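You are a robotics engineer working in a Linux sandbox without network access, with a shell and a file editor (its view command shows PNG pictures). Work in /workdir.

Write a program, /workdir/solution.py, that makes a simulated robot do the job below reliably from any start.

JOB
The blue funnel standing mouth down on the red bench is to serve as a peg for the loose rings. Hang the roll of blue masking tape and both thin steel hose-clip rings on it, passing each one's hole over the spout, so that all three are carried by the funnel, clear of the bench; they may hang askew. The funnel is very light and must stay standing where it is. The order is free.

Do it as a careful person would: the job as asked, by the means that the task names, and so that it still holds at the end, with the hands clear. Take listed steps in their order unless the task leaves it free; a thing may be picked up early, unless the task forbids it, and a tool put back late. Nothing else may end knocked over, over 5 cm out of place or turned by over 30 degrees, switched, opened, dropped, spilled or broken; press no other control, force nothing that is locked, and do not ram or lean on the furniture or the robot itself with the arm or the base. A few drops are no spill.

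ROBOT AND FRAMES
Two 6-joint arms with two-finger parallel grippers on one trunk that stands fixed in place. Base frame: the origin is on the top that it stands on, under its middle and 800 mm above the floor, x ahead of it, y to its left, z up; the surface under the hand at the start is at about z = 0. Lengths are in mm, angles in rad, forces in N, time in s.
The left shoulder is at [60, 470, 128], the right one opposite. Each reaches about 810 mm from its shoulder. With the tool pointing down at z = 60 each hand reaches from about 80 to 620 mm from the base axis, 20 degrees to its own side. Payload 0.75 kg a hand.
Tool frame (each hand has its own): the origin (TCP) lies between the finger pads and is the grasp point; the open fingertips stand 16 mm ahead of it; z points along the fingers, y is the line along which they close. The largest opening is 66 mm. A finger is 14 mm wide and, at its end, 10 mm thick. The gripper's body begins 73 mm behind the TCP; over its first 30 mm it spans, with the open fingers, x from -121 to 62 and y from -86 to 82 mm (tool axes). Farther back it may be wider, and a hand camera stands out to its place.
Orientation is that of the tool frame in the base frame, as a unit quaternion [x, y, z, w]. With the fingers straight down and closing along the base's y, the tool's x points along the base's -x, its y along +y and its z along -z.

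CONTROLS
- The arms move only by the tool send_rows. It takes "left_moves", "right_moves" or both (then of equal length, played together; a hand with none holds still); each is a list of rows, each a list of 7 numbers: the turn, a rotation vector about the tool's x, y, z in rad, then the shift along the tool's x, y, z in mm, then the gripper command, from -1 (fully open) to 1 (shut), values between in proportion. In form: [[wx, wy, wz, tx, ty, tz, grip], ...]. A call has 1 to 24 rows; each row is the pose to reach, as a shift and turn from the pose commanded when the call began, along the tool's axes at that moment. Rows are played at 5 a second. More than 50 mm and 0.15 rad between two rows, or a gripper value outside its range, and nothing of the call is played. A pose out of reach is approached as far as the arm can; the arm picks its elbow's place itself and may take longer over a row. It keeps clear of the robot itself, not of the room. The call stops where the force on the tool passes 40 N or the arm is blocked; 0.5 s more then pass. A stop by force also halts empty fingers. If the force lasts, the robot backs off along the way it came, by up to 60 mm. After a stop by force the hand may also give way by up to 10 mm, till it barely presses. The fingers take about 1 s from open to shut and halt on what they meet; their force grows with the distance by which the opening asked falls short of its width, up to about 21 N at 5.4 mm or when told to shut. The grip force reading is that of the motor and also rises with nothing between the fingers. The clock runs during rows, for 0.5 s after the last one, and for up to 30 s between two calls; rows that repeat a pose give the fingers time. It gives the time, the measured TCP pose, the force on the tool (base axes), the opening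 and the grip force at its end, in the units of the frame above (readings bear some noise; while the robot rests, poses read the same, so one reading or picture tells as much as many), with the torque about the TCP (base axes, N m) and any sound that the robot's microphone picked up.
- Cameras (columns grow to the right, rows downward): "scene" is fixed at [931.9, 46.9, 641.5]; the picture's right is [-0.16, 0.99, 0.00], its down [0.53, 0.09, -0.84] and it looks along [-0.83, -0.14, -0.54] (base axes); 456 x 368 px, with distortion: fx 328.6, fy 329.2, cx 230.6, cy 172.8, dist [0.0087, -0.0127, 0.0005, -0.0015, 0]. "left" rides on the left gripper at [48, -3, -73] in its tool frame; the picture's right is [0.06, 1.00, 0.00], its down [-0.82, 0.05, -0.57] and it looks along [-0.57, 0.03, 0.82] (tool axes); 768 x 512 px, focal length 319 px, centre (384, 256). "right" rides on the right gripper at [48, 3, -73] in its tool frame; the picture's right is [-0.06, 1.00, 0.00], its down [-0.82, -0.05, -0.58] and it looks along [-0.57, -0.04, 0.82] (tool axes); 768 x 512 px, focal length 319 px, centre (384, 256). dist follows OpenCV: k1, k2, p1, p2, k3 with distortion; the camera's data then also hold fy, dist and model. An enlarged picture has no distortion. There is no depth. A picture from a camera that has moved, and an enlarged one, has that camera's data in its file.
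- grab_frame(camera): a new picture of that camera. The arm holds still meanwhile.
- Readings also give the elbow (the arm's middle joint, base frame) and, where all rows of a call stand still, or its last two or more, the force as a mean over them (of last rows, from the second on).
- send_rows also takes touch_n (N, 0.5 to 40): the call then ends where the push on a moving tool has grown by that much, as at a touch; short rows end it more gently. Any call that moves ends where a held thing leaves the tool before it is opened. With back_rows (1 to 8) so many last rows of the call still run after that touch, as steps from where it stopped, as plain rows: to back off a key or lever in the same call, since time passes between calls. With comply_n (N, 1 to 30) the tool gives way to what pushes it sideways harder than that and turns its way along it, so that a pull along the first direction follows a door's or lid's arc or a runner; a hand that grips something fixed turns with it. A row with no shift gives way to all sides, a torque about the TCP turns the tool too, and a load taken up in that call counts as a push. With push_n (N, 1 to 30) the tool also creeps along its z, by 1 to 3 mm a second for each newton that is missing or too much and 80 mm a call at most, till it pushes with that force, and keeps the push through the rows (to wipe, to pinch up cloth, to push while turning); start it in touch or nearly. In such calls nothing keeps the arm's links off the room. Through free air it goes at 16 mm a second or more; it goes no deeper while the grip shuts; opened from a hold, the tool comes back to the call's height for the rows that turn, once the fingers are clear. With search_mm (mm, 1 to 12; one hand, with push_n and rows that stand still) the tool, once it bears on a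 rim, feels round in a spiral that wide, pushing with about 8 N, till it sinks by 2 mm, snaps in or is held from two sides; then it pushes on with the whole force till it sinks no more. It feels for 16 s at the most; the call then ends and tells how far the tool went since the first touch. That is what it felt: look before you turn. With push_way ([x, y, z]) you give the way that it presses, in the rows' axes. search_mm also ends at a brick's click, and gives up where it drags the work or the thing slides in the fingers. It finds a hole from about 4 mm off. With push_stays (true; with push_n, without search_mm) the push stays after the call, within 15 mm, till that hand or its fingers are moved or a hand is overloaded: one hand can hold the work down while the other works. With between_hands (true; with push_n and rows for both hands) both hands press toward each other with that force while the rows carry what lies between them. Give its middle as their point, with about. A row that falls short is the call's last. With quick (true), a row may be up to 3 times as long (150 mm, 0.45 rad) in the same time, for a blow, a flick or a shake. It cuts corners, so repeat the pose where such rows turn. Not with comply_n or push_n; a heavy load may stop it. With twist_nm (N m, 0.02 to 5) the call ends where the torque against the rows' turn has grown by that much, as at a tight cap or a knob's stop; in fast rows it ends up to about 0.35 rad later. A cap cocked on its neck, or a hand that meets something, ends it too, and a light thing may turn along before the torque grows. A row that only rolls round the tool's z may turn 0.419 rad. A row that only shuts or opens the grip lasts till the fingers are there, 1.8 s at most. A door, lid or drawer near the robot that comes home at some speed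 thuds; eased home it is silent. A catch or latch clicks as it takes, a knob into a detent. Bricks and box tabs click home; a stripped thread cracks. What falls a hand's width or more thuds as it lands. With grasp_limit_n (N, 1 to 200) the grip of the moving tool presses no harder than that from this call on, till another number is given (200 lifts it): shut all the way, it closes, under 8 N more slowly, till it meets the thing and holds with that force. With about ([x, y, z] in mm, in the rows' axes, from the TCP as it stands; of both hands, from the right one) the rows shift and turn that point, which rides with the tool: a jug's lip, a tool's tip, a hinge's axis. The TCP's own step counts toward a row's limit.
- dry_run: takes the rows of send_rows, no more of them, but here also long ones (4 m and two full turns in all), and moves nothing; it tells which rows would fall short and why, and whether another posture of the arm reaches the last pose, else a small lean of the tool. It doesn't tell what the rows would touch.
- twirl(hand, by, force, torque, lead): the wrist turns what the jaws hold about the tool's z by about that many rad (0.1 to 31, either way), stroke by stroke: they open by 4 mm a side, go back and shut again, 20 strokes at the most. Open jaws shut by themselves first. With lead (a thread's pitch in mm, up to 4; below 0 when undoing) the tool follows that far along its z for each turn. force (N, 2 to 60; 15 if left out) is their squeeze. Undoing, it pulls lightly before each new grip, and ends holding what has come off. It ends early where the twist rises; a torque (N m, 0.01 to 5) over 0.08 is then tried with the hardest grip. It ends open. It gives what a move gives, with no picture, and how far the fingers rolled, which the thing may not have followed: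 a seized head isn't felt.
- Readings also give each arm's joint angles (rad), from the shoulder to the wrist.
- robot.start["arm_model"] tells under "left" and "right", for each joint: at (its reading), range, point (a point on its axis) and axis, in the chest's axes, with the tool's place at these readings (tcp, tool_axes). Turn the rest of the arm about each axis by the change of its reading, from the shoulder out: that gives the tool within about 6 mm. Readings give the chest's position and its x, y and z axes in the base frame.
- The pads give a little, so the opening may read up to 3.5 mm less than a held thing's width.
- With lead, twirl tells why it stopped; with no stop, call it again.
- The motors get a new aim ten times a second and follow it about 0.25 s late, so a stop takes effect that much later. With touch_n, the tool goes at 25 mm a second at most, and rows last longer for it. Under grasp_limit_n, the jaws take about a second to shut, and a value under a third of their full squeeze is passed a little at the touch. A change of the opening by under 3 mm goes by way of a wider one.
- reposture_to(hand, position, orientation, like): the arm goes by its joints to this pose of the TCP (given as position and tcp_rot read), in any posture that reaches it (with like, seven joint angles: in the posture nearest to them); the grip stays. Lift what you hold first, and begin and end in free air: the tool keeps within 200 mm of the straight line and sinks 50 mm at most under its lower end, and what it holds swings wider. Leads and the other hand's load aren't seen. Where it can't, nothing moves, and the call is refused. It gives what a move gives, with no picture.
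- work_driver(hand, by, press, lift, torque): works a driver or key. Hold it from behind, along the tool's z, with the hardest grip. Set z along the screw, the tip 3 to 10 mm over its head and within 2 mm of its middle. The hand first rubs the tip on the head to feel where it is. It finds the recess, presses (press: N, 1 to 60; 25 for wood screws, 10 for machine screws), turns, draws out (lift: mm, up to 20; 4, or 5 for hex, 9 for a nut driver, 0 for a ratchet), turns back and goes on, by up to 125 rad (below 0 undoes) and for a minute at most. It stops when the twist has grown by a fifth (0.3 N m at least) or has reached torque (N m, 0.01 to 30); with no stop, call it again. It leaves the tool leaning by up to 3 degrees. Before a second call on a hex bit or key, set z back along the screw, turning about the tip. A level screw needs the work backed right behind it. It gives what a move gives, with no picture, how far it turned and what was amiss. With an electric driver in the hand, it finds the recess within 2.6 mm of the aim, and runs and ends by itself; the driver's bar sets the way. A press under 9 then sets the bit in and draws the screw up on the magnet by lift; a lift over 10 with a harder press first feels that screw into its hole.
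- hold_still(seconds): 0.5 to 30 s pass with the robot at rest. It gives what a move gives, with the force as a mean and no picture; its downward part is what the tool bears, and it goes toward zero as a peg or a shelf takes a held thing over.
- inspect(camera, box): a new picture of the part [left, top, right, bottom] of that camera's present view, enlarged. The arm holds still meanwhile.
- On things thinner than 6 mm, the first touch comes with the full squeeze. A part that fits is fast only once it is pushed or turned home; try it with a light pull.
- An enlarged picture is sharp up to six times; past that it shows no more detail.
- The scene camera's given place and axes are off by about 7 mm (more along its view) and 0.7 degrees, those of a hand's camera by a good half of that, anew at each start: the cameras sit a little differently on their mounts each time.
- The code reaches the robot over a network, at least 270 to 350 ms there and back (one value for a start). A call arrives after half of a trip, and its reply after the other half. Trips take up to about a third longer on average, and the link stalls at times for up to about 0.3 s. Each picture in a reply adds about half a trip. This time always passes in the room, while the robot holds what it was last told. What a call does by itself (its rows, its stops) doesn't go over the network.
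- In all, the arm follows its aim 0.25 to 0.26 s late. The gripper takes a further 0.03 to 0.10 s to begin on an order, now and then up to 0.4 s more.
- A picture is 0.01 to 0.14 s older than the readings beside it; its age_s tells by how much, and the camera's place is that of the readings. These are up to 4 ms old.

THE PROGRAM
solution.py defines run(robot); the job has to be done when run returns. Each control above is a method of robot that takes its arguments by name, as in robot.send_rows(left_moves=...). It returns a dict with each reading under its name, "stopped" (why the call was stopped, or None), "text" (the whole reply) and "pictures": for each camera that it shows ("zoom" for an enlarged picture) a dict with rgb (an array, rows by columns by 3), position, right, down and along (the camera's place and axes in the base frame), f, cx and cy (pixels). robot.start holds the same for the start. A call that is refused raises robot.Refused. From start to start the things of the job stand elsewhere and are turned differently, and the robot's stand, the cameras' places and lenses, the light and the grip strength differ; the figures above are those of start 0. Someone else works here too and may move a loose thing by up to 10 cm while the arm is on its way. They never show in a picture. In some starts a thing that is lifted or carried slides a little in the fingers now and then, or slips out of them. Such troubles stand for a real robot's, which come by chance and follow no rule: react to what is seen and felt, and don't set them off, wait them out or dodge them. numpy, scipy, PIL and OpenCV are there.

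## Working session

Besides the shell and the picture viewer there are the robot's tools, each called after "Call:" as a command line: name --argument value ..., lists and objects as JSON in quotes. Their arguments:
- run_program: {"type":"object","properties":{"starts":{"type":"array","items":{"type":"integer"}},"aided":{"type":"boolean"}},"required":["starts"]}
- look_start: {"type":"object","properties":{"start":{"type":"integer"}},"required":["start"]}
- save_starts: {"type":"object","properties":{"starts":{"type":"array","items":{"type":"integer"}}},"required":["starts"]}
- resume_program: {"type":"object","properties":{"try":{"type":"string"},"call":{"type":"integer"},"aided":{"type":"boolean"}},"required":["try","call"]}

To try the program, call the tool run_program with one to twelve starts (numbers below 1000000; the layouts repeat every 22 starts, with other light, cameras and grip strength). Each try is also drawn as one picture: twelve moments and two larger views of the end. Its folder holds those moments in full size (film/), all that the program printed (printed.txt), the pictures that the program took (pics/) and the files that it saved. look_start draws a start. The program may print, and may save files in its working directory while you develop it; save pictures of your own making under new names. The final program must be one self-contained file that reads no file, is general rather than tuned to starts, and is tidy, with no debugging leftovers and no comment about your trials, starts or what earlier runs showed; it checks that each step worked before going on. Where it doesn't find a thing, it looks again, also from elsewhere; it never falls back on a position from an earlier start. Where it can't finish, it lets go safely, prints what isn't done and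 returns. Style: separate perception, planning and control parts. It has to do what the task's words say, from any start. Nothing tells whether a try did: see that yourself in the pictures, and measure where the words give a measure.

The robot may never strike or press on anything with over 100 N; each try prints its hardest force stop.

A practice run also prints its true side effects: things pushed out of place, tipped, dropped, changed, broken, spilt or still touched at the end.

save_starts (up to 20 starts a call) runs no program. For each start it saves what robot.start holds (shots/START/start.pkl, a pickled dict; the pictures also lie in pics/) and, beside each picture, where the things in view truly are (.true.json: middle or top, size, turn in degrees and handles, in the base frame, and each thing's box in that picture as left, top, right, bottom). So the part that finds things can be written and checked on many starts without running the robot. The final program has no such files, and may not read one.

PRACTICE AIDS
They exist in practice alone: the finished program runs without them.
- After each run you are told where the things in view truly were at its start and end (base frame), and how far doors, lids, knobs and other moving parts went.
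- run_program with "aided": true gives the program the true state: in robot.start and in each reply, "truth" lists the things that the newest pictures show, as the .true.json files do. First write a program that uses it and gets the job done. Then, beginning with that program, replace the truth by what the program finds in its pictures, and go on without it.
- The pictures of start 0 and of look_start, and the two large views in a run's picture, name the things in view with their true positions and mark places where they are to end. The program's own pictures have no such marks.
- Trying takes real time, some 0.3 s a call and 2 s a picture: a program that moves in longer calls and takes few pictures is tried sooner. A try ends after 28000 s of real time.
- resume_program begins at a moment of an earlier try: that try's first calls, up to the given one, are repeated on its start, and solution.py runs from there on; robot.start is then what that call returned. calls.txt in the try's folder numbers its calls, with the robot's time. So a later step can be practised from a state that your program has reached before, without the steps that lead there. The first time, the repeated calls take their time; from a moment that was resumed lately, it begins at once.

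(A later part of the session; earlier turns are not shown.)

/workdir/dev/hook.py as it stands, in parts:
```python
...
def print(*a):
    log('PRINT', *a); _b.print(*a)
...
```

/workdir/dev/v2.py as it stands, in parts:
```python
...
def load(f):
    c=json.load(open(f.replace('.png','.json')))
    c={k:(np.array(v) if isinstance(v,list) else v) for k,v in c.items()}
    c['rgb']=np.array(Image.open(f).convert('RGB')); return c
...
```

View /workdir/m0.png

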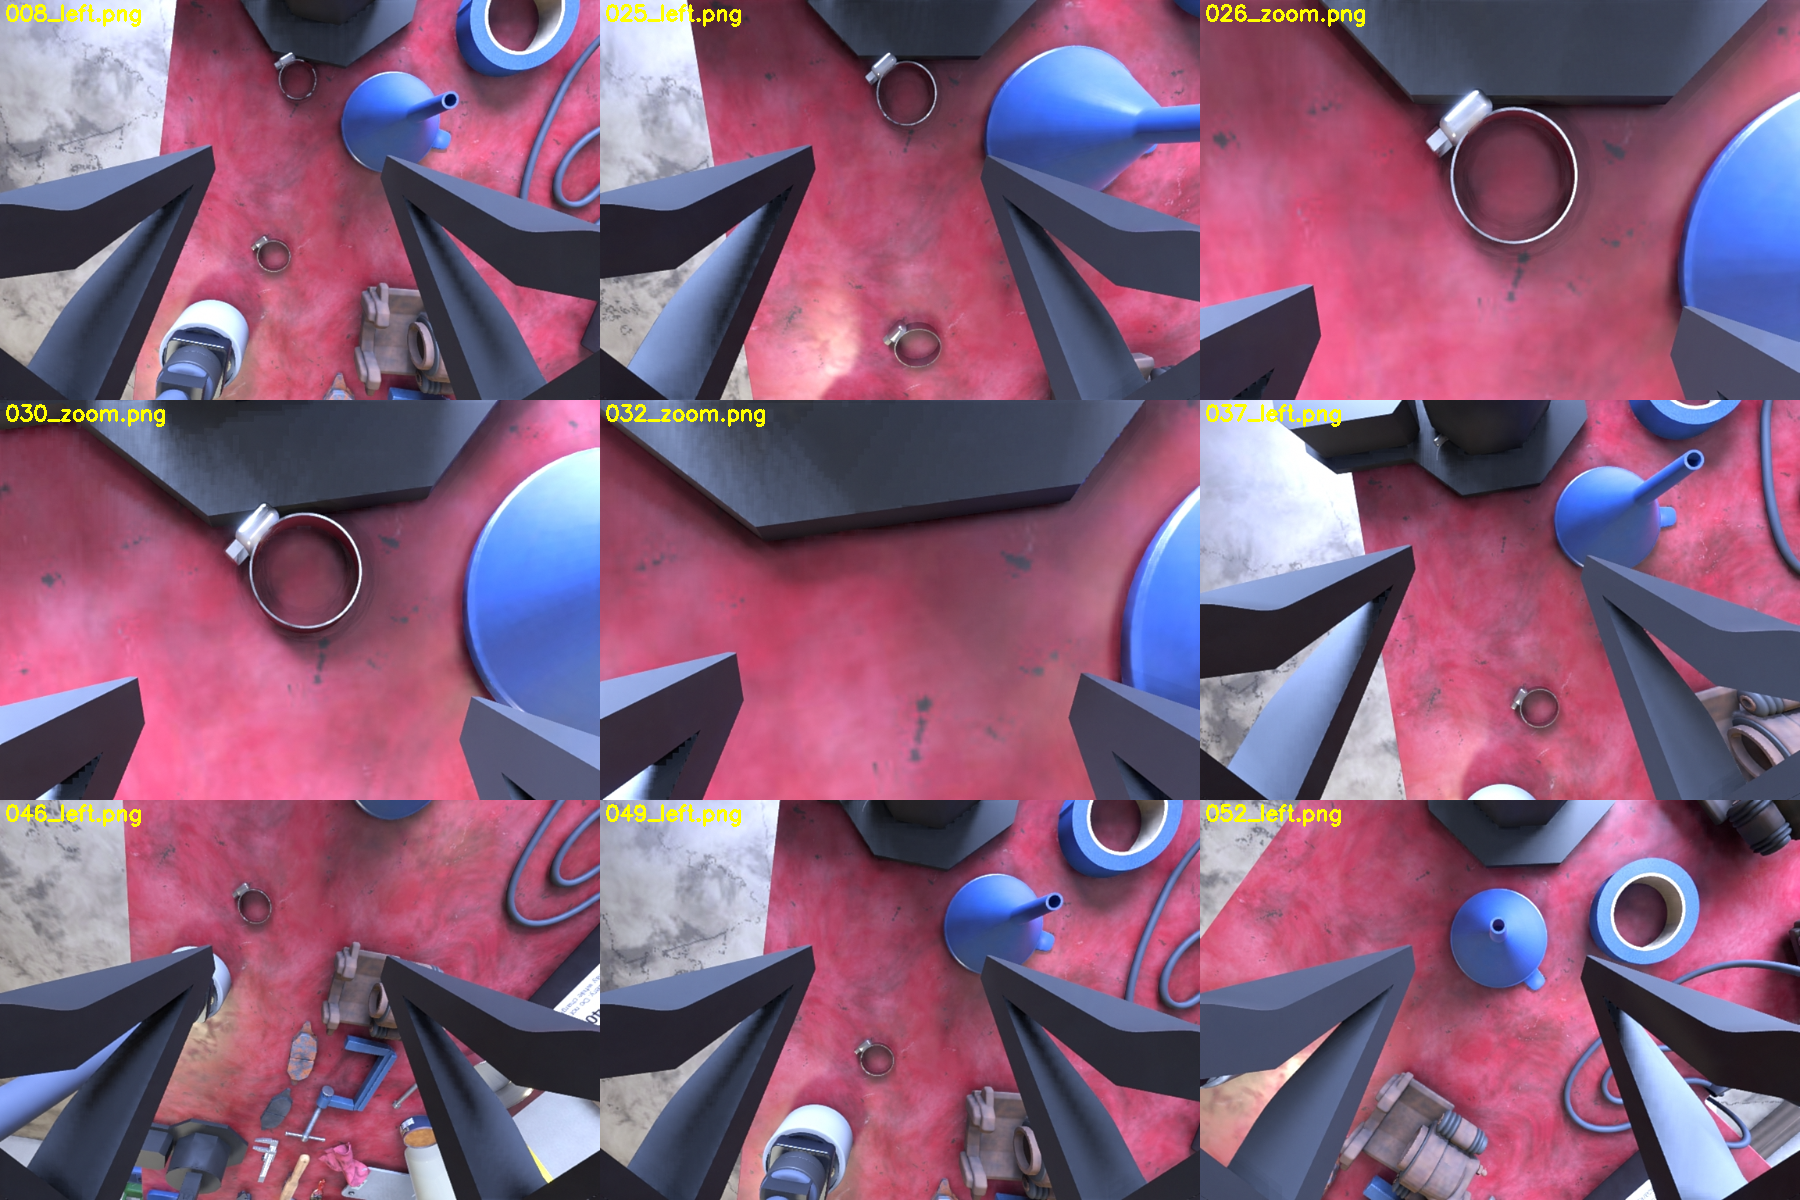

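```bash
cd /workdir/runs/050_start119/pics; python3 -c "
import cv2,json,numpy as np
im=cv2.imread('037_left.png'); c=im[0:130,200:460]
c=np.clip((c/255.)**0.6*255,0,255).astype('uint8')
cv2.imwrite('/workdir/m0.png',cv2.resize(c,None,fx=4,fy=4,interpolation=cv2.INTER_CUBIC))
j=json.load(open('037_left.json')); print({k:j[k] for k in j if k in('position','right','down','along','f','cx','cy')})
d=np.array(j['along'])+(305-j['cx'])/j['f']*np.array(j['right'])+(53-j['cy'])/j['f']*np.array(j['down']); p=np.array(j['position'])
for z in (8,16): print(p+d*(z-p[2])/d[2])
"
```

```text
{'position': [48.6, 256.6, 283.3], 'right': [0.9821, -0.1859, 0.0328], 'down': [-0.1848, -0.9822, -0.0331], 'along': [0.0384, 0.0264, -0.9989], 'f': 319.4, 'cx': 384.0, 'cy': 256.0}
[ 24.2918365  451.11123788   8.        ]
[ 24.99821248 445.45889533  16.        ]
```

View /workdir/m0.png

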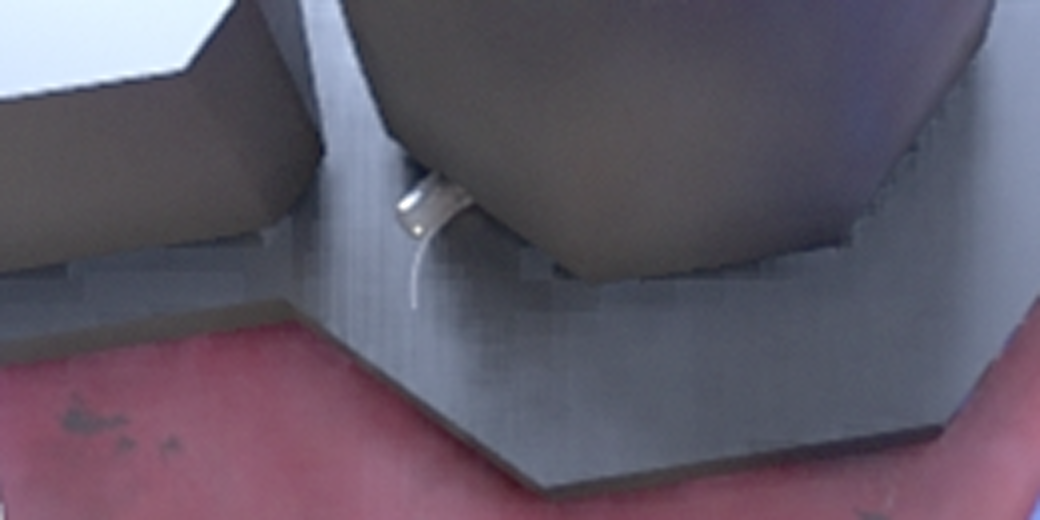

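Call:
run_program --starts '[121,122,123,124,125,126,127,128,129,130,131]'

```text
start 121: the program ran to its end; ended at 359 s after 138 calls; force stops 0; side effects: none; picture: runs/051_start121/film.png
truly, at the start (base frame, mm): masking tape middle [270.0, 450.0, 13.0], turned -90.0 degrees; funnel middle [211.0, 253.0, 63.0], turned 97.0 degrees; hose clip middle [9.0, 233.0, 6.0], turned 29.0 degrees; hose clip middle [167.0, 431.0, 6.0], turned -43.0 degrees; pink shop rag middle [404.0, -405.0, 14.0]; wire brush middle [305.0, -515.0, 20.0], turned -86.0 degrees; parts scale tare button middle [489.0, -555.0, 19.0], slid to -0.0 (shut 0.0, open 2.0); grease brush middle [410.0, -610.0, 5.0], turned -82.0 degrees; parts scale middle [575.0, -500.0, 9.0], turned -90.0 degrees; vernier gauge middle [207.0, -501.0, 3.0], turned -87.0 degrees; vernier slider middle [213.0, -455.0, 4.0], slid to 30.0 (shut 0.0, open 150.0); measuring jug middle [605.0, -325.0, 73.0], turned -20.0 degrees; C-clamp screw middle [278.0, -277.0, 13.0], turned to 0.0 degrees (shut 0.0, open 16920.0); tin of brake grease middle [515.0, -230.0, 15.0], turned -80.0 degrees; black worn brake pad middle [195.0, -280.0, 5.0], turned -97.0 degrees; C-clamp foot middle [274.0, -171.0, 13.0], slid to 0.0 (shut 0.0, open 118.0)
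truly, at the end (base frame, mm): masking tape middle [210.0, 245.0, 46.0], turned 155.0 degrees; funnel middle [213.0, 254.0, 63.0], turned 97.0 degrees; hose clip middle [221.0, 248.0, 65.0], turned 108.0 degrees; hose clip middle [213.0, 249.0, 76.0], turned -149.0 degrees; pink shop rag middle [404.0, -405.0, 14.0]; wire brush middle [305.0, -515.0, 20.0], turned -86.0 degrees; parts scale tare button middle [489.0, -555.0, 19.0], slid to -0.0 (shut 0.0, open 2.0); grease brush middle [410.0, -610.0, 5.0], turned -82.0 degrees; parts scale middle [575.0, -500.0, 9.0], turned -90.0 degrees; vernier gauge middle [207.0, -501.0, 3.0], turned -87.0 degrees; vernier slider middle [213.0, -455.0, 4.0], slid to 30.0 (shut 0.0, open 150.0); measuring jug middle [605.0, -325.0, 73.0], turned -20.0 degrees; C-clamp screw middle [278.0, -277.0, 13.0], turned to 0.0 degrees (shut 0.0, open 16920.0); tin of brake grease middle [515.0, -230.0, 15.0], turned -80.0 degrees; black charger clamp middle [497.0, 446.0, 12.0], turned 56.0 degrees; black worn brake pad middle [195.0, -280.0, 5.0], turned -97.0 degrees
truly, parts that move: parts scale tare button slides from 0 (shut) to 2 (open) mm: -0 at the start, -0 to -0 on the way, -0 at the end; vernier slider slides from 0 (shut) to 150 (open) mm: 30 at the start, 30 to 30 on the way, 30 at the end; C-clamp screw turns from 0 (shut) to 16920 (open) degrees: 0 at the start, 0 to 0 on the way, 0 at the end; C-clamp foot slides from 0 (shut) to 118 (open) mm: 0 at the start, 0 to 0 on the way, 0 at the end; old dirty brake caliper right sleeve slides from 0 (shut) to 58 (open) mm: 0 at the start, 0 to 0 on the way, 0 at the end; old dirty brake caliper bleed screw turns from 0 (shut) to 90 (open) degrees: 0 at the start, 0 to 0 on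 the way, 0 at the end; old dirty brake caliper piston slides from 0 (shut) to 16 (open) mm: 8.4 at the start, 8.4 to 8.4 on the way, 8.4 at the end; old rusty brake caliper piston slides from 0 (shut) to 16 (open) mm: 8.4 at the start, 8.4 to 8.4 on the way, 8.4 at the end
Trying again: the hose clip is held only by its edge.
Done: roll of tape, 1 of 1 seen hanging on the funnel.
Done: hose clip, 2 of 2 seen hanging on the funnel.

start 122: the program ran to its end; ended at 474 s after 205 calls; force stops 0; side effects: none; picture: runs/051_start122/film.png
truly, at the start (base frame, mm): masking tape middle [260.0, 243.0, 13.0], turned -9.0 degrees; funnel middle [223.0, 89.0, 63.0], turned -176.0 degrees; hose clip middle [112.0, -36.0, 6.0], turned 179.0 degrees; hose clip middle [78.0, 177.0, 6.0], turned -23.0 degrees; C-clamp screw middle [278.0, -477.0, 13.0], turned to 0.0 degrees (shut 0.0, open 16920.0); tin of brake grease middle [515.0, -430.0, 15.0], turned -80.0 degrees; pink shop rag middle [404.0, -605.0, 14.0]; caliper guide pin middle [435.0, -329.0, 7.0], turned -99.0 degrees; measuring jug middle [605.0, -525.0, 73.0], turned -20.0 degrees; blue C-clamp middle [307.0, -318.0, 13.0], turned -88.0 degrees; old dirty brake caliper bleed screw middle [333.0, 402.0, 39.0], turned to 0.0 degrees (shut 0.0, open 90.0); old dirty brake caliper right sleeve middle [285.0, 379.0, 35.0], slid to 0.0 (shut 0.0, open 58.0); brake cleaner can middle [441.0, 523.0, 103.0], turned -160.0 degrees; old dirty brake caliper piston middle [263.0, 429.0, 37.0], slid to 8.4 (shut 0.0, open 16.0); brake fluid bottle middle [650.0, -385.0, 112.0], turned -82.0 degrees; old dirty brake caliper left sleeve middle [292.0, 476.0, 35.0], slid to 0.0 (shut 0.0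, open 58.0)
truly, at the end (base frame, mm): masking tape middle [232.0, 90.0, 45.0], turned 4.0 degrees; funnel middle [222.0, 87.0, 63.0], turned -176.0 degrees; hose clip middle [236.0, 97.0, 65.0], turned 174.0 degrees; hose clip middle [241.0, 95.0, 75.0], turned 117.0 degrees; C-clamp screw middle [278.0, -477.0, 13.0], turned to 0.0 degrees (shut 0.0, open 16920.0); tin of brake grease middle [515.0, -430.0, 15.0], turned -80.0 degrees; pink shop rag middle [404.0, -605.0, 14.0]; caliper guide pin middle [435.0, -329.0, 7.0], turned -99.0 degrees; C-clamp foot middle [274.0, -371.0, 13.0], slid to 0.0 (shut 0.0, open 118.0); measuring jug middle [605.0, -525.0, 73.0], turned -20.0 degrees; blue C-clamp middle [307.0, -318.0, 13.0], turned -88.0 degrees; old dirty brake caliper bleed screw middle [333.0, 402.0, 39.0], turned to 0.0 degrees (shut 0.0, open 90.0); old dirty brake caliper right sleeve middle [285.0, 379.0, 35.0], slid to 0.0 (shut 0.0, open 58.0); old dirty brake caliper piston middle [263.0, 429.0, 37.0], slid to 8.4 (shut 0.0, open 16.0); old dirty brake caliper middle [264.0, 429.0, 36.0], turned -94.0 degrees; brake fluid bottle middle [650.0, -385.0, 112.0], turned -82.0 degrees
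truly, parts that move: C-clamp screw turns from 0 (shut) to 16920 (open) degrees: 0 at the start, 0 to 0 on the way, 0 at the end; old dirty brake caliper bleed screw turns from 0 (shut) to 90 (open) degrees: 0 at the start, 0 to 0 on the way, 0 at the end; old dirty brake caliper right sleeve slides from 0 (shut) to 58 (open) mm: 0 at the start, 0 to 0 on the way, 0 at the end; old dirty brake caliper piston slides from 0 (shut) to 16 (open) mm: 8.4 at the start, 8.4 to 8.4 on the way, 8.4 at the end; old dirty brake caliper left sleeve slides from 0 (shut) to 58 (open) mm: 0 at the start, 0 to 0 on the way, 0 at the end; old rusty brake caliper right sleeve slides from 0 (shut) to 58 (open) mm: 0 at the start, 0 to 0 on the way, 0 at the end; C-clamp foot slides from 0 (shut) to 118 (open) mm: 0 at the start, 0 to 0 on the way, 0 at the end; vernier slider slides from 0 (shut) to 150 (open) mm: 30 at the start, 30 to 30 on the way, 30 at the end
Trying again: stopped in row 7 (left hand): the held thing left the tool.
Trying again: stopped in row 9 (left hand): the held thing left the tool.
Trying again: stopped in row 7 (left hand): the held thing left the tool.
Done: roll of tape, 1 of 1 seen hanging on the funnel.
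Done: hose clip, 2 of 2 seen hanging on the funnel.

start 123: the program ran to its end; ended at 467 s after 187 calls; force stops 0; side effects: none; picture: runs/051_start123/film.png
truly, at the start (base frame, mm): masking tape middle [263.0, 255.0, 13.0], turned 88.0 degrees; funnel middle [205.0, 85.0, 63.0], turned -90.0 degrees; hose clip middle [81.0, 63.0, 6.0], turned 28.0 degrees; hose clip middle [30.0, 281.0, 6.0], turned 152.0 degrees; C-clamp screw middle [278.0, -477.0, 13.0], turned to 0.0 degrees (shut 0.0, open 16920.0); tin of brake grease middle [515.0, -430.0, 15.0], turned -80.0 degrees; pink shop rag middle [404.0, -605.0, 14.0]; caliper guide pin middle [435.0, -329.0, 7.0], turned -99.0 degrees; C-clamp foot middle [274.0, -371.0, 13.0], slid to 0.0 (shut 0.0, open 118.0); measuring jug middle [605.0, -525.0, 73.0], turned -20.0 degrees; blue C-clamp middle [307.0, -318.0, 13.0], turned -88.0 degrees; lid middle [650.0, -385.0, 216.0], turned -82.0 degrees; black worn brake pad middle [195.0, -480.0, 5.0], turned -97.0 degrees; brake fluid bottle middle [650.0, -385.0, 112.0], turned -82.0 degrees; spray button middle [441.0, 523.0, 214.0], slid to -0.0 (shut 0.0, open 3.0); rusty worn brake pad middle [200.0, -305.0, 5.0], turned -82.0 degrees
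truly, at the end (base frame, mm): masking tape middle [208.0, 95.0, 47.0], turned 46.0 degrees; funnel middle [211.0, 85.0, 63.0], turned -89.0 degrees; hose clip middle [202.0, 103.0, 73.0], turned 54.0 degrees; hose clip middle [208.0, 105.0, 65.0], turned -164.0 degrees; C-clamp screw middle [278.0, -477.0, 13.0], turned to 0.0 degrees (shut 0.0, open 16920.0); tin of brake grease middle [515.0, -430.0, 15.0], turned -80.0 degrees; pink shop rag middle [404.0, -605.0, 14.0]; caliper guide pin middle [435.0, -329.0, 7.0], turned -99.0 degrees; C-clamp foot middle [274.0, -371.0, 13.0], slid to 0.0 (shut 0.0, open 118.0); measuring jug middle [605.0, -525.0, 73.0], turned -20.0 degrees; blue C-clamp middle [307.0, -318.0, 13.0], turned -88.0 degrees; old dirty brake caliper right sleeve middle [285.0, 379.0, 35.0], slid to 0.0 (shut 0.0, open 58.0); lid middle [650.0, -385.0, 216.0], turned -82.0 degrees; old dirty brake caliper piston middle [263.0, 429.0, 37.0], slid to 8.4 (shut 0.0, open 16.0); old dirty brake caliper middle [264.0, 429.0, 36.0], turned -94.0 degrees; black worn brake pad middle [195.0, -480.0, 5.0], turned -97.0 degrees
truly, parts that move: C-clamp screw turns from 0 (shut) to 16920 (open) degrees: 0 at the start, 0 to 0 on the way, 0 at the end; C-clamp foot slides from 0 (shut) to 118 (open) mm: 0 at the start, 0 to 0 on the way, 0 at the end; spray button slides from 0 (shut) to 3 (open) mm: -0 at the start, -0 to -0 on the way, -0 at the end; old dirty brake caliper piston slides from 0 (shut) to 16 (open) mm: 8.4 at the start, 8.4 to 8.4 on the way, 8.4 at the end; old dirty brake caliper right sleeve slides from 0 (shut) to 58 (open) mm: 0 at the start, 0 to 0 on the way, 0 at the end; old dirty brake caliper bleed screw turns from 0 (shut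) to 90 (open) degrees: 0 at the start, 0 to 0 on the way, 0 at the end; old dirty brake caliper left sleeve slides from 0 (shut) to 58 (open) mm: 0 at the start, 0 to 0 on the way, 0 at the end; vernier slider slides from 0 (shut) to 150 (open) mm: 30 at the start, 30 to 30 on the way, 30 at the end
Trying again: the hose clip is not where it was.
Trying again: stopped in row 9 (left hand): the held thing left the tool.
Done: roll of tape, 1 of 1 seen hanging on the funnel.
Done: hose clip, 2 of 2 seen hanging on the funnel.

start 124: the program ran to its end; ended at 358 s after 140 calls; force stops 0; side effects: none; picture: runs/051_start124/film.png
truly, at the start (base frame, mm): masking tape middle [270.0, 250.0, 13.0], turned -90.0 degrees; funnel middle [228.0, 86.0, 63.0], turned 88.0 degrees; hose clip middle [124.0, -127.0, 6.0], turned 14.0 degrees; hose clip middle [34.0, 173.0, 6.0], turned 55.0 degrees; spray button middle [441.0, 523.0, 214.0], slid to -0.0 (shut 0.0, open 3.0); brake cleaner can middle [441.0, 523.0, 103.0], turned -160.0 degrees; C-clamp screw middle [278.0, -477.0, 13.0], turned to 0.0 degrees (shut 0.0, open 16920.0); tin of brake grease middle [515.0, -430.0, 15.0], turned -80.0 degrees; pink shop rag middle [404.0, -605.0, 14.0]; caliper guide pin middle [435.0, -329.0, 7.0], turned -99.0 degrees; C-clamp foot middle [274.0, -371.0, 13.0], slid to 0.0 (shut 0.0, open 118.0); measuring jug middle [605.0, -525.0, 73.0], turned -20.0 degrees; clean new outer brake pad middle [442.0, 407.0, 41.0], turned -110.0 degrees; old dirty brake caliper bleed screw middle [333.0, 402.0, 39.0], turned to 0.0 degrees (shut 0.0, open 90.0); blue C-clamp middle [307.0, -318.0, 13.0], turned -88.0 degrees; clean new inner brake pad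 middle [486.0, 391.0, 41.0], turned -110.0 degrees
truly, at the end (base frame, mm): masking tape middle [228.0, 77.0, 47.0], turned -142.0 degrees; funnel middle [233.0, 86.0, 63.0], turned 87.0 degrees; hose clip middle [239.0, 81.0, 66.0], turned 120.0 degrees; hose clip middle [238.0, 65.0, 75.0], turned 27.0 degrees; spray button middle [441.0, 523.0, 214.0], slid to -0.0 (shut 0.0, open 3.0); old dirty brake caliper bleed screw middle [333.0, 402.0, 39.0], turned to 0.0 degrees (shut 0.0, open 90.0); brake cleaner can middle [441.0, 523.0, 103.0], turned -160.0 degrees; old dirty brake caliper middle [264.0, 429.0, 36.0], turned -94.0 degrees; clean new outer brake pad middle [442.0, 407.0, 41.0], turned -110.0 degrees; C-clamp foot middle [274.0, -371.0, 13.0], slid to 0.0 (shut 0.0, open 118.0); clean new inner brake pad middle [486.0, 391.0, 41.0], turned -110.0 degrees; blue C-clamp middle [307.0, -318.0, 13.0], turned -88.0 degrees; C-clamp screw middle [278.0, -477.0, 13.0], turned to 0.0 degrees (shut 0.0, open 16920.0); red charger clamp middle [643.0, 352.0, 235.0], turned 25.0 degrees; grey-brown brake caliper middle [504.0, 384.0, 36.0], turned -110.0 degrees; caliper guide pin middle [435.0, -329.0, 7.0], turned -99.0 degrees
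truly, parts that move: spray button slides from 0 (shut) to 3 (open) mm: -0 at the start, -0 to -0 on the way, -0 at the end; C-clamp screw turns from 0 (shut) to 16920 (open) degrees: 0 at the start, 0 to 0 on the way, 0 at the end; C-clamp foot slides from 0 (shut) to 118 (open) mm: 0 at the start, 0 to 0 on the way, 0 at the end; old dirty brake caliper bleed screw turns from 0 (shut) to 90 (open) degrees: 0 at the start, 0 to 0 on the way, 0 at the end; old dirty brake caliper right sleeve slides from 0 (shut) to 58 (open) mm: 0 at the start, 0 to 0 on the way, 0 at the end; old dirty brake caliper left sleeve slides from 0 (shut) to 58 (open) mm: 0 at the start, 0 to 0 on the way, 0 at the end; old dirty brake caliper piston slides from 0 (shut) to 16 (open) mm: 8.4 at the start, 8.4 to 8.4 on the way, 8.4 at the end; vernier slider slides from 0 (shut) to 150 (open) mm: 30 at the start, 30 to 30 on the way, 30 at the end
Done: roll of tape, 1 of 1 seen hanging on the funnel.
Done: hose clip, 2 of 2 seen hanging on the funnel.

start 125: the program ran to its end; ended at 352 s after 134 calls; force stops 0; side effects: none; picture: runs/051_start125/film.png
truly, at the start (base frame, mm): masking tape middle [256.0, 240.0, 13.0], turned 7.0 degrees; funnel middle [172.0, 72.0, 63.0], turned 160.0 degrees; hose clip middle [101.0, -132.0, 6.0], turned -142.0 degrees; hose clip middle [75.0, 206.0, 6.0], turned -115.0 degrees; C-clamp screw middle [278.0, -477.0, 13.0], turned to 0.0 degrees (shut 0.0, open 16920.0); tin of brake grease middle [515.0, -430.0, 15.0], turned -80.0 degrees; pink shop rag middle [404.0, -605.0, 14.0]; old dirty brake caliper bleed screw middle [333.0, 402.0, 39.0], turned to 0.0 degrees (shut 0.0, open 90.0); old dirty brake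 caliper right sleeve middle [285.0, 379.0, 35.0], slid to 0.0 (shut 0.0, open 58.0); caliper guide pin middle [435.0, -329.0, 7.0], turned -99.0 degrees; old dirty brake caliper piston middle [263.0, 429.0, 37.0], slid to 8.4 (shut 0.0, open 16.0); C-clamp foot middle [274.0, -371.0, 13.0], slid to 0.0 (shut 0.0, open 118.0); measuring jug middle [605.0, -525.0, 73.0], turned -20.0 degrees; blue C-clamp middle [307.0, -318.0, 13.0], turned -88.0 degrees; old dirty brake caliper middle [264.0, 429.0, 36.0], turned -94.0 degrees; old dirty brake caliper left sleeve middle [292.0, 476.0, 35.0], slid to 0.0 (shut 0.0, open 58.0)
truly, at the end (base frame, mm): masking tape middle [181.0, 70.0, 46.0], turned -108.0 degrees; funnel middle [172.0, 68.0, 63.0], turned 161.0 degrees; hose clip middle [176.0, 53.0, 75.0], turned -35.0 degrees; hose clip middle [172.0, 67.0, 66.0], turned -116.0 degrees; old dirty brake caliper bleed screw middle [333.0, 402.0, 39.0], turned to 0.0 degrees (shut 0.0, open 90.0); brake cleaner can middle [441.0, 523.0, 103.0], turned -160.0 degrees; old dirty brake caliper middle [264.0, 429.0, 36.0], turned -94.0 degrees; clean new outer brake pad middle [442.0, 407.0, 41.0], turned -110.0 degrees; C-clamp foot middle [274.0, -371.0, 13.0], slid to 0.0 (shut 0.0, open 118.0); blue C-clamp middle [307.0, -318.0, 13.0], turned -88.0 degrees; C-clamp screw middle [278.0, -477.0, 13.0], turned to 0.0 degrees (shut 0.0, open 16920.0); clean new inner brake pad middle [486.0, 391.0, 41.0], turned -110.0 degrees; caliper guide pin middle [435.0, -329.0, 7.0], turned -99.0 degrees; red charger clamp middle [643.0, 352.0, 235.0], turned 25.0 degrees; grey-brown brake caliper middle [504.0, 384.0, 36.0], turned -110.0 degrees; grey-brown brake caliper right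 sleeve middle [511.0, 329.0, 35.0], slid to 0.0 (shut 0.0, open 58.0)
truly, parts that move: C-clamp screw turns from 0 (shut) to 16920 (open) degrees: 0 at the start, 0 to 0 on the way, 0 at the end; old dirty brake caliper bleed screw turns from 0 (shut) to 90 (open) degrees: 0 at the start, 0 to 0 on the way, 0 at the end; old dirty brake caliper right sleeve slides from 0 (shut) to 58 (open) mm: 0 at the start, 0 to 0 on the way, 0 at the end; old dirty brake caliper piston slides from 0 (shut) to 16 (open) mm: 8.4 at the start, 8.4 to 8.4 on the way, 8.4 at the end; C-clamp foot slides from 0 (shut) to 118 (open) mm: 0 at the start, 0 to 0 on the way, 0 at the end; old dirty brake caliper left sleeve slides from 0 (shut) to 58 (open) mm: 0 at the start, 0 to 0 on the way, 0 at the end; old rusty brake caliper left sleeve slides from 0 (shut) to 58 (open) mm: 0 at the start, 0 to 0 on the way, 0 at the end; old rusty brake caliper piston slides from 0 (shut) to 16 (open) mm: 8.4 at the start, 8.4 to 8.4 on the way, 8.4 at the end
Done: roll of tape, 1 of 1 seen hanging on the funnel.
Done: hose clip, 2 of 2 seen hanging on the funnel.

start 126: the program ran to its end; ended at 443 s after 168 calls; force stops 0; side effects: none; picture: runs/051_start126/film.png
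truly, at the start (base frame, mm): masking tape middle [232.0, 235.0, 13.0], turned -65.0 degrees; funnel middle [210.0, 51.0, 63.0], turned 95.0 degrees; hose clip middle [93.0, 20.0, 6.0], turned -135.0 degrees; hose clip middle [112.0, 271.0, 6.0], turned 89.0 degrees; C-clamp screw middle [278.0, -477.0, 13.0], turned to 0.0 degrees (shut 0.0, open 16920.0); tin of brake grease middle [515.0, -430.0, 15.0], turned -80.0 degrees; pink shop rag middle [404.0, -605.0, 14.0]; caliper guide pin middle [435.0, -329.0, 7.0], turned -99.0 degrees; C-clamp foot middle [274.0, -371.0, 13.0], slid to 0.0 (shut 0.0, open 118.0); measuring jug middle [605.0, -525.0, 73.0], turned -20.0 degrees; blue C-clamp middle [307.0, -318.0, 13.0], turned -88.0 degrees; lid middle [650.0, -385.0, 216.0], turned -82.0 degrees; black worn brake pad middle [195.0, -480.0, 5.0], turned -97.0 degrees; brake fluid bottle middle [650.0, -385.0, 112.0], turned -82.0 degrees; old dirty brake caliper right sleeve middle [285.0, 379.0, 35.0], slid to 0.0 (shut 0.0, open 58.0); old dirty brake caliper bleed screw middle [333.0, 402.0, 39.0], turned to 0.0 degrees (shut 0.0, open 90.0)
truly, at the end (base frame, mm): masking tape middle [214.0, 40.0, 47.0], turned -64.0 degrees; funnel middle [210.0, 49.0, 63.0], turned 96.0 degrees; hose clip middle [203.0, 42.0, 65.0], turned -92.0 degrees; hose clip middle [206.0, 50.0, 73.0], turned -147.0 degrees; C-clamp screw middle [278.0, -477.0, 13.0], turned to 0.0 degrees (shut 0.0, open 16920.0); tin of brake grease middle [515.0, -430.0, 15.0], turned -80.0 degrees; pink shop rag middle [404.0, -605.0, 14.0]; caliper guide pin middle [435.0, -329.0, 7.0], turned -99.0 degrees; C-clamp foot middle [274.0, -371.0, 13.0], slid to 0.0 (shut 0.0, open 118.0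); measuring jug middle [605.0, -525.0, 73.0], turned -20.0 degrees; blue C-clamp middle [307.0, -318.0, 13.0], turned -88.0 degrees; old dirty brake caliper bleed screw middle [333.0, 402.0, 39.0], turned to 0.0 degrees (shut 0.0, open 90.0); lid middle [650.0, -385.0, 216.0], turned -82.0 degrees; brake cleaner can middle [441.0, 523.0, 103.0], turned -160.0 degrees; old dirty brake caliper piston middle [263.0, 429.0, 37.0], slid to 8.4 (shut 0.0, open 16.0); old dirty brake caliper middle [264.0, 429.0, 36.0], turned -94.0 degrees
truly, parts that move: C-clamp screw turns from 0 (shut) to 16920 (open) degrees: 0 at the start, 0 to 0 on the way, 0 at the end; C-clamp foot slides from 0 (shut) to 118 (open) mm: 0 at the start, 0 to 0 on the way, 0 at the end; old dirty brake caliper right sleeve slides from 0 (shut) to 58 (open) mm: 0 at the start, 0 to 0 on the way, 0 at the end; old dirty brake caliper bleed screw turns from 0 (shut) to 90 (open) degrees: 0 at the start, 0 to 0 on the way, 0 at the end; old dirty brake caliper piston slides from 0 (shut) to 16 (open) mm: 8.4 at the start, 8.4 to 8.4 on the way, 8.4 at the end; old dirty brake caliper left sleeve slides from 0 (shut) to 58 (open) mm: 0 at the start, 0 to 0 on the way, 0 at the end; vernier slider slides from 0 (shut) to 150 (open) mm: 30 at the start, 30 to 30 on the way, 30 at the end; old rusty brake caliper left sleeve slides from 0 (shut) to 58 (open) mm: 0 at the start, 0 to 0 on the way, 0 at the end
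Trying again: stopped in row 7 (left hand): the held thing left the tool.
Done: roll of tape, 1 of 1 seen hanging on the funnel.
Done: hose clip, 2 of 2 seen hanging on the funnel.

start 127: the program ran to its end; ended at 391 s after 167 calls; force stops 0; side effects: none; picture: runs/051_start127/film.png
truly, at the start (base frame, mm): masking tape middle [244.0, 437.0, 13.0], turned -92.0 degrees; funnel middle [195.0, 276.0, 63.0], turned 6.0 degrees; hose clip middle [31.0, 137.0, 6.0], turned 39.0 degrees; hose clip middle [73.0, 342.0, 6.0], turned 133.0 degrees; pink shop rag middle [404.0, -405.0, 14.0]; wire brush middle [305.0, -515.0, 20.0], turned -86.0 degrees; parts scale tare button middle [489.0, -555.0, 19.0], slid to -0.0 (shut 0.0, open 2.0); grease brush middle [410.0, -610.0, 5.0], turned -82.0 degrees; parts scale middle [575.0, -500.0, 9.0], turned -90.0 degrees; black charger clamp middle [497.0, 446.0, 12.0], turned 56.0 degrees; old dirty brake caliper right sleeve middle [285.0, 579.0, 35.0], slid to 0.0 (shut 0.0, open 58.0); black clamp lever middle [520.0, 429.0, 12.0], turned to -0.0 degrees (shut 0.0, open 24.0); red clamp lead middle [489.0, 384.0, -9.0]; measuring jug middle [605.0, -325.0, 73.0], turned -20.0 degrees; old dirty brake caliper bleed screw middle [333.0, 602.0, 39.0], turned to 0.0 degrees (shut 0.0, open 90.0); clean new outer brake pad middle [442.0, 607.0, 41.0], turned -110.0 degrees
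truly, at the end (base frame, mm): masking tape middle [182.0, 276.0, 46.0], turned -80.0 degrees; funnel middle [192.0, 272.0, 63.0], turned 7.0 degrees; hose clip middle [190.0, 268.0, 66.0], turned 64.0 degrees; hose clip middle [174.0, 277.0, 73.0], turned -118.0 degrees; pink shop rag middle [404.0, -405.0, 14.0]; wire brush middle [305.0, -515.0, 20.0], turned -86.0 degrees; parts scale tare button middle [489.0, -555.0, 19.0], slid to -0.0 (shut 0.0, open 2.0); grease brush middle [410.0, -610.0, 5.0], turned -82.0 degrees; parts scale middle [575.0, -500.0, 9.0], turned -90.0 degrees; measuring jug middle [605.0, -325.0, 73.0], turned -20.0 degrees; tin of brake grease middle [515.0, -230.0, 15.0], turned -80.0 degrees; black charger clamp middle [497.0, 446.0, 12.0], turned 56.0 degrees; red clamp lead middle [489.0, 384.0, -9.0]; black clamp lever middle [520.0, 429.0, 12.0], turned to -0.0 degrees (shut 0.0, open 24.0); clean new outer brake pad middle [442.0, 607.0, 41.0], turned -110.0 degrees; clean new inner brake pad middle [486.0, 591.0, 41.0], turned -110.0 degrees
truly, parts that move: parts scale tare button slides from 0 (shut) to 2 (open) mm: -0 at the start, -0 to -0 on the way, -0 at the end; old dirty brake caliper right sleeve slides from 0 (shut) to 58 (open) mm: 0 at the start, 0 to 0 on the way, 0 at the end; black clamp lever turns from 0 (shut) to 24 (open) degrees: -0 at the start, -0 to -0 on the way, -0 at the end; old dirty brake caliper bleed screw turns from 0 (shut) to 90 (open) degrees: 0 at the start, 0 to 0 on the way, 0 at the end; old dirty brake caliper piston slides from 0 (shut) to 16 (open) mm: 8.4 at the start, 8.4 to 8.4 on the way, 8.4 at the end; old rusty brake caliper piston slides from 0 (shut) to 16 (open) mm: 8.4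 at the start, 8.4 to 8.4 on the way, 8.4 at the end; old rusty brake caliper bleed screw turns from 0 (shut) to 90 (open) degrees: 0 at the start, 0 to 0 on the way, 0 at the end; old rusty brake caliper left sleeve slides from 0 (shut) to 58 (open) mm: 0 at the start, 0 to 0 on the way, 0 at the end
Trying again: stopped in row 7 (left hand): the held thing left the tool.
Done: roll of tape, 1 of 1 seen hanging on the funnel.
Done: hose clip, 2 of 2 seen hanging on the funnel.

start 128: the program ran to its end; ended at 480 s after 191 calls; force stops 0; side effects: none; picture: runs/051_start128/film.png
truly, at the start (base frame, mm): masking tape middle [246.0, 251.0, 13.0], turned -120.0 degrees; funnel middle [200.0, 90.0, 63.0], turned -90.0 degrees; hose clip middle [103.0, 68.0, 6.0], turned 84.0 degrees; hose clip middle [81.0, 145.0, 6.0], turned 154.0 degrees; C-clamp screw middle [278.0, -477.0, 13.0], turned to 0.0 degrees (shut 0.0, open 16920.0); tin of brake grease middle [515.0, -430.0, 15.0], turned -80.0 degrees; pink shop rag middle [404.0, -605.0, 14.0]; caliper guide pin middle [435.0, -329.0, 7.0], turned -99.0 degrees; C-clamp foot middle [274.0, -371.0, 13.0], slid to 0.0 (shut 0.0, open 118.0); measuring jug middle [605.0, -525.0, 73.0], turned -20.0 degrees; blue C-clamp middle [307.0, -318.0, 13.0], turned -88.0 degrees; lid middle [650.0, -385.0, 216.0], turned -82.0 degrees; black worn brake pad middle [195.0, -480.0, 5.0], turned -97.0 degrees; brake fluid bottle middle [650.0, -385.0, 112.0], turned -82.0 degrees; spray button middle [441.0, 523.0, 214.0], slid to -0.0 (shut 0.0, open 3.0); old dirty brake caliper right sleeve middle [285.0, 379.0, 35.0], slid to 0.0 (shut 0.0, open 58.0)
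truly, at the end (base frame, mm): masking tape middle [198.0, 100.0, 46.0], turned -145.0 degrees; funnel middle [201.0, 89.0, 63.0], turned -90.0 degrees; hose clip middle [194.0, 96.0, 73.0], turned 116.0 degrees; hose clip middle [209.0, 106.0, 65.0], turned 141.0 degrees; C-clamp screw middle [278.0, -477.0, 13.0], turned to 0.0 degrees (shut 0.0, open 16920.0); tin of brake grease middle [515.0, -430.0, 15.0], turned -80.0 degrees; pink shop rag middle [404.0, -605.0, 14.0]; caliper guide pin middle [435.0, -329.0, 7.0], turned -99.0 degrees; C-clamp foot middle [274.0, -371.0, 13.0], slid to 0.0 (shut 0.0, open 118.0); measuring jug middle [605.0, -525.0, 73.0], turned -20.0 degrees; blue C-clamp middle [307.0, -318.0, 13.0], turned -88.0 degrees; old dirty brake caliper right sleeve middle [285.0, 379.0, 35.0], slid to 0.0 (shut 0.0, open 58.0); lid middle [650.0, -385.0, 216.0], turned -82.0 degrees; brake cleaner can middle [441.0, 523.0, 103.0], turned -160.0 degrees; old dirty brake caliper piston middle [263.0, 429.0, 37.0], slid to 8.4 (shut 0.0, open 16.0); old dirty brake caliper left sleeve middle [292.0, 476.0, 35.0], slid to 0.0 (shut 0.0, open 58.0)
truly, parts that move: C-clamp screw turns from 0 (shut) to 16920 (open) degrees: 0 at the start, 0 to 0 on the way, 0 at the end; C-clamp foot slides from 0 (shut) to 118 (open) mm: 0 at the start, 0 to 0 on the way, 0 at the end; spray button slides from 0 (shut) to 3 (open) mm: -0 at the start, -0 to -0 on the way, -0 at the end; old dirty brake caliper right sleeve slides from 0 (shut) to 58 (open) mm: 0 at the start, 0 to 0 on the way, 0 at the end; old dirty brake caliper piston slides from 0 (shut) to 16 (open) mm: 8.4 at the start, 8.4 to 8.4 on the way, 8.4 at the end; old dirty brake caliper bleed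 screw turns from 0 (shut) to 90 (open) degrees: 0 at the start, 0 to 0 on the way, 0 at the end; old dirty brake caliper left sleeve slides from 0 (shut) to 58 (open) mm: 0 at the start, 0 to 0 on the way, 0 at the end; old rusty brake caliper left sleeve slides from 0 (shut) to 58 (open) mm: 0 at the start, 0 to 0 on the way, 0 at the end
Trying again: the roll of tape is not where it was.
Trying again: stopped in row 11 (left hand): the held thing left the tool.
Done: roll of tape, 1 of 1 seen hanging on the funnel.
Done: hose clip, 2 of 2 seen hanging on the funnel.

start 129: the program ran to its end; ended at 1650 s after 559 calls; force stops 0; side effects: none; picture: runs/051_start129/film.png
truly, at the start (base frame, mm): masking tape middle [254.0, 253.0, 13.0], turned 153.0 degrees; funnel middle [177.0, 81.0, 63.0], turned -169.0 degrees; hose clip middle [107.0, -120.0, 6.0], turned -21.0 degrees; hose clip middle [44.0, 185.0, 6.0], turned 68.0 degrees; tin of brake grease middle [515.0, -430.0, 15.0], turned -80.0 degrees; pink shop rag middle [404.0, -605.0, 14.0]; caliper guide pin middle [435.0, -329.0, 7.0], turned -99.0 degrees; measuring jug middle [605.0, -525.0, 73.0], turned -20.0 degrees; blue C-clamp middle [307.0, -318.0, 13.0], turned -88.0 degrees; spray button middle [441.0, 523.0, 214.0], slid to -0.0 (shut 0.0, open 3.0); brake fluid bottle middle [650.0, -385.0, 112.0], turned -82.0 degrees; rusty worn brake pad middle [200.0, -305.0, 5.0], turned -82.0 degrees; steel parts dish middle [530.0, -240.0, 21.0], turned -90.0 degrees; caliper guide pin middle [410.0, -199.0, 7.0], turned -84.0 degrees; old dirty brake caliper bleed screw middle [333.0, 402.0, 39.0], turned to 0.0 degrees (shut 0.0, open 90.0); old dirty brake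 caliper right sleeve middle [285.0, 379.0, 35.0], slid to 0.0 (shut 0.0, open 58.0)
truly, at the end (base frame, mm): masking tape middle [200.0, 89.0, 45.0], turned 102.0 degrees; funnel middle [188.0, 87.0, 63.0], turned -170.0 degrees; hose clip middle [347.0, 160.0, 12.0], turned 141.0 degrees; hose clip middle [206.0, 83.0, 65.0], turned 53.0 degrees; old dirty brake caliper bleed screw middle [333.0, 402.0, 39.0], turned to 0.0 degrees (shut 0.0, open 90.0); old dirty brake caliper right sleeve middle [285.0, 379.0, 35.0], slid to 0.0 (shut 0.0, open 58.0); brake cleaner can middle [441.0, 523.0, 103.0], turned -160.0 degrees; old dirty brake caliper piston middle [263.0, 429.0, 37.0], slid to 8.4 (shut 0.0, open 16.0); old dirty brake caliper left sleeve middle [292.0, 476.0, 35.0], slid to 0.0 (shut 0.0, open 58.0); old dirty brake caliper middle [264.0, 429.0, 36.0], turned -94.0 degrees; clean new outer brake pad middle [442.0, 407.0, 41.0], turned -110.0 degrees; C-clamp foot middle [274.0, -371.0, 13.0], slid to 0.0 (shut 0.0, open 118.0); blue C-clamp middle [307.0, -318.0, 13.0], turned -88.0 degrees; C-clamp screw middle [278.0, -477.0, 13.0], turned to 0.0 degrees (shut 0.0, open 16920.0); grey-brown brake caliper middle [504.0, 384.0, 36.0], turned -110.0 degrees; caliper guide pin middle [435.0, -329.0, 7.0], turned -99.0 degrees
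truly, parts that move: spray button slides from 0 (shut) to 3 (open) mm: -0 at the start, -0 to -0 on the way, -0 at the end; old dirty brake caliper bleed screw turns from 0 (shut) to 90 (open) degrees: 0 at the start, 0 to 0 on the way, 0 at the end; old dirty brake caliper right sleeve slides from 0 (shut) to 58 (open) mm: 0 at the start, 0 to 0 on the way, 0 at the end; old dirty brake caliper piston slides from 0 (shut) to 16 (open) mm: 8.4 at the start, 8.4 to 8.4 on the way, 8.4 at the end; old dirty brake caliper left sleeve slides from 0 (shut) to 58 (open) mm: 0 at the start, 0 to 0 on the way, 0 at the end; C-clamp screw turns from 0 (shut) to 16920 (open) degrees: 0 at the start, 0 to 0 on the way, 0 at the end; C-clamp foot slides from 0 (shut) to 118 (open) mm: 0 at the start, 0 to 0 on the way, 0 at the end; old rusty brake caliper left sleeve slides from 0 (shut) to 58 (open) mm: 0 at the start, 0 to 0 on the way, 0 at the end
Trying again: stopped in row 8 (right hand): the held thing left the tool.
Trying again: the hose clip is not where it was.
Trying again: the hose clip is not where it was.
Trying again: the hose clip is not where it was.
Trying again: the hose clip is not where it was.
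Trying again: the hose clip is not where it was.
Trying again: the hose clip is not where it was.
Trying again: the hose clip is not where it was.
Trying again: the hose clip is not where it was.
Trying again: the hose clip is not where it was.
Trying again: the hose clip is not where it was.
Trying again: the hose clip is not where it was.
Trying again: the hose clip is not where it was.
Trying again: the hose clip is not where it was.
Trying again: the hose clip is not where it was.
Trying again: the hose clip is not where it was.
Trying again: the hose clip is not where it was.
Trying again: the hose clip is not where it was.
Trying again: the hose clip is not where it was.
Done: roll of tape, 1 of 1 seen hanging on the funnel.
Not done: hose clip, 1 of 2 seen hanging on the funnel.

start 130: the program ran to its end; ended at 419 s after 164 calls; force stops 0; side effects: none; picture: runs/051_start130/film.png
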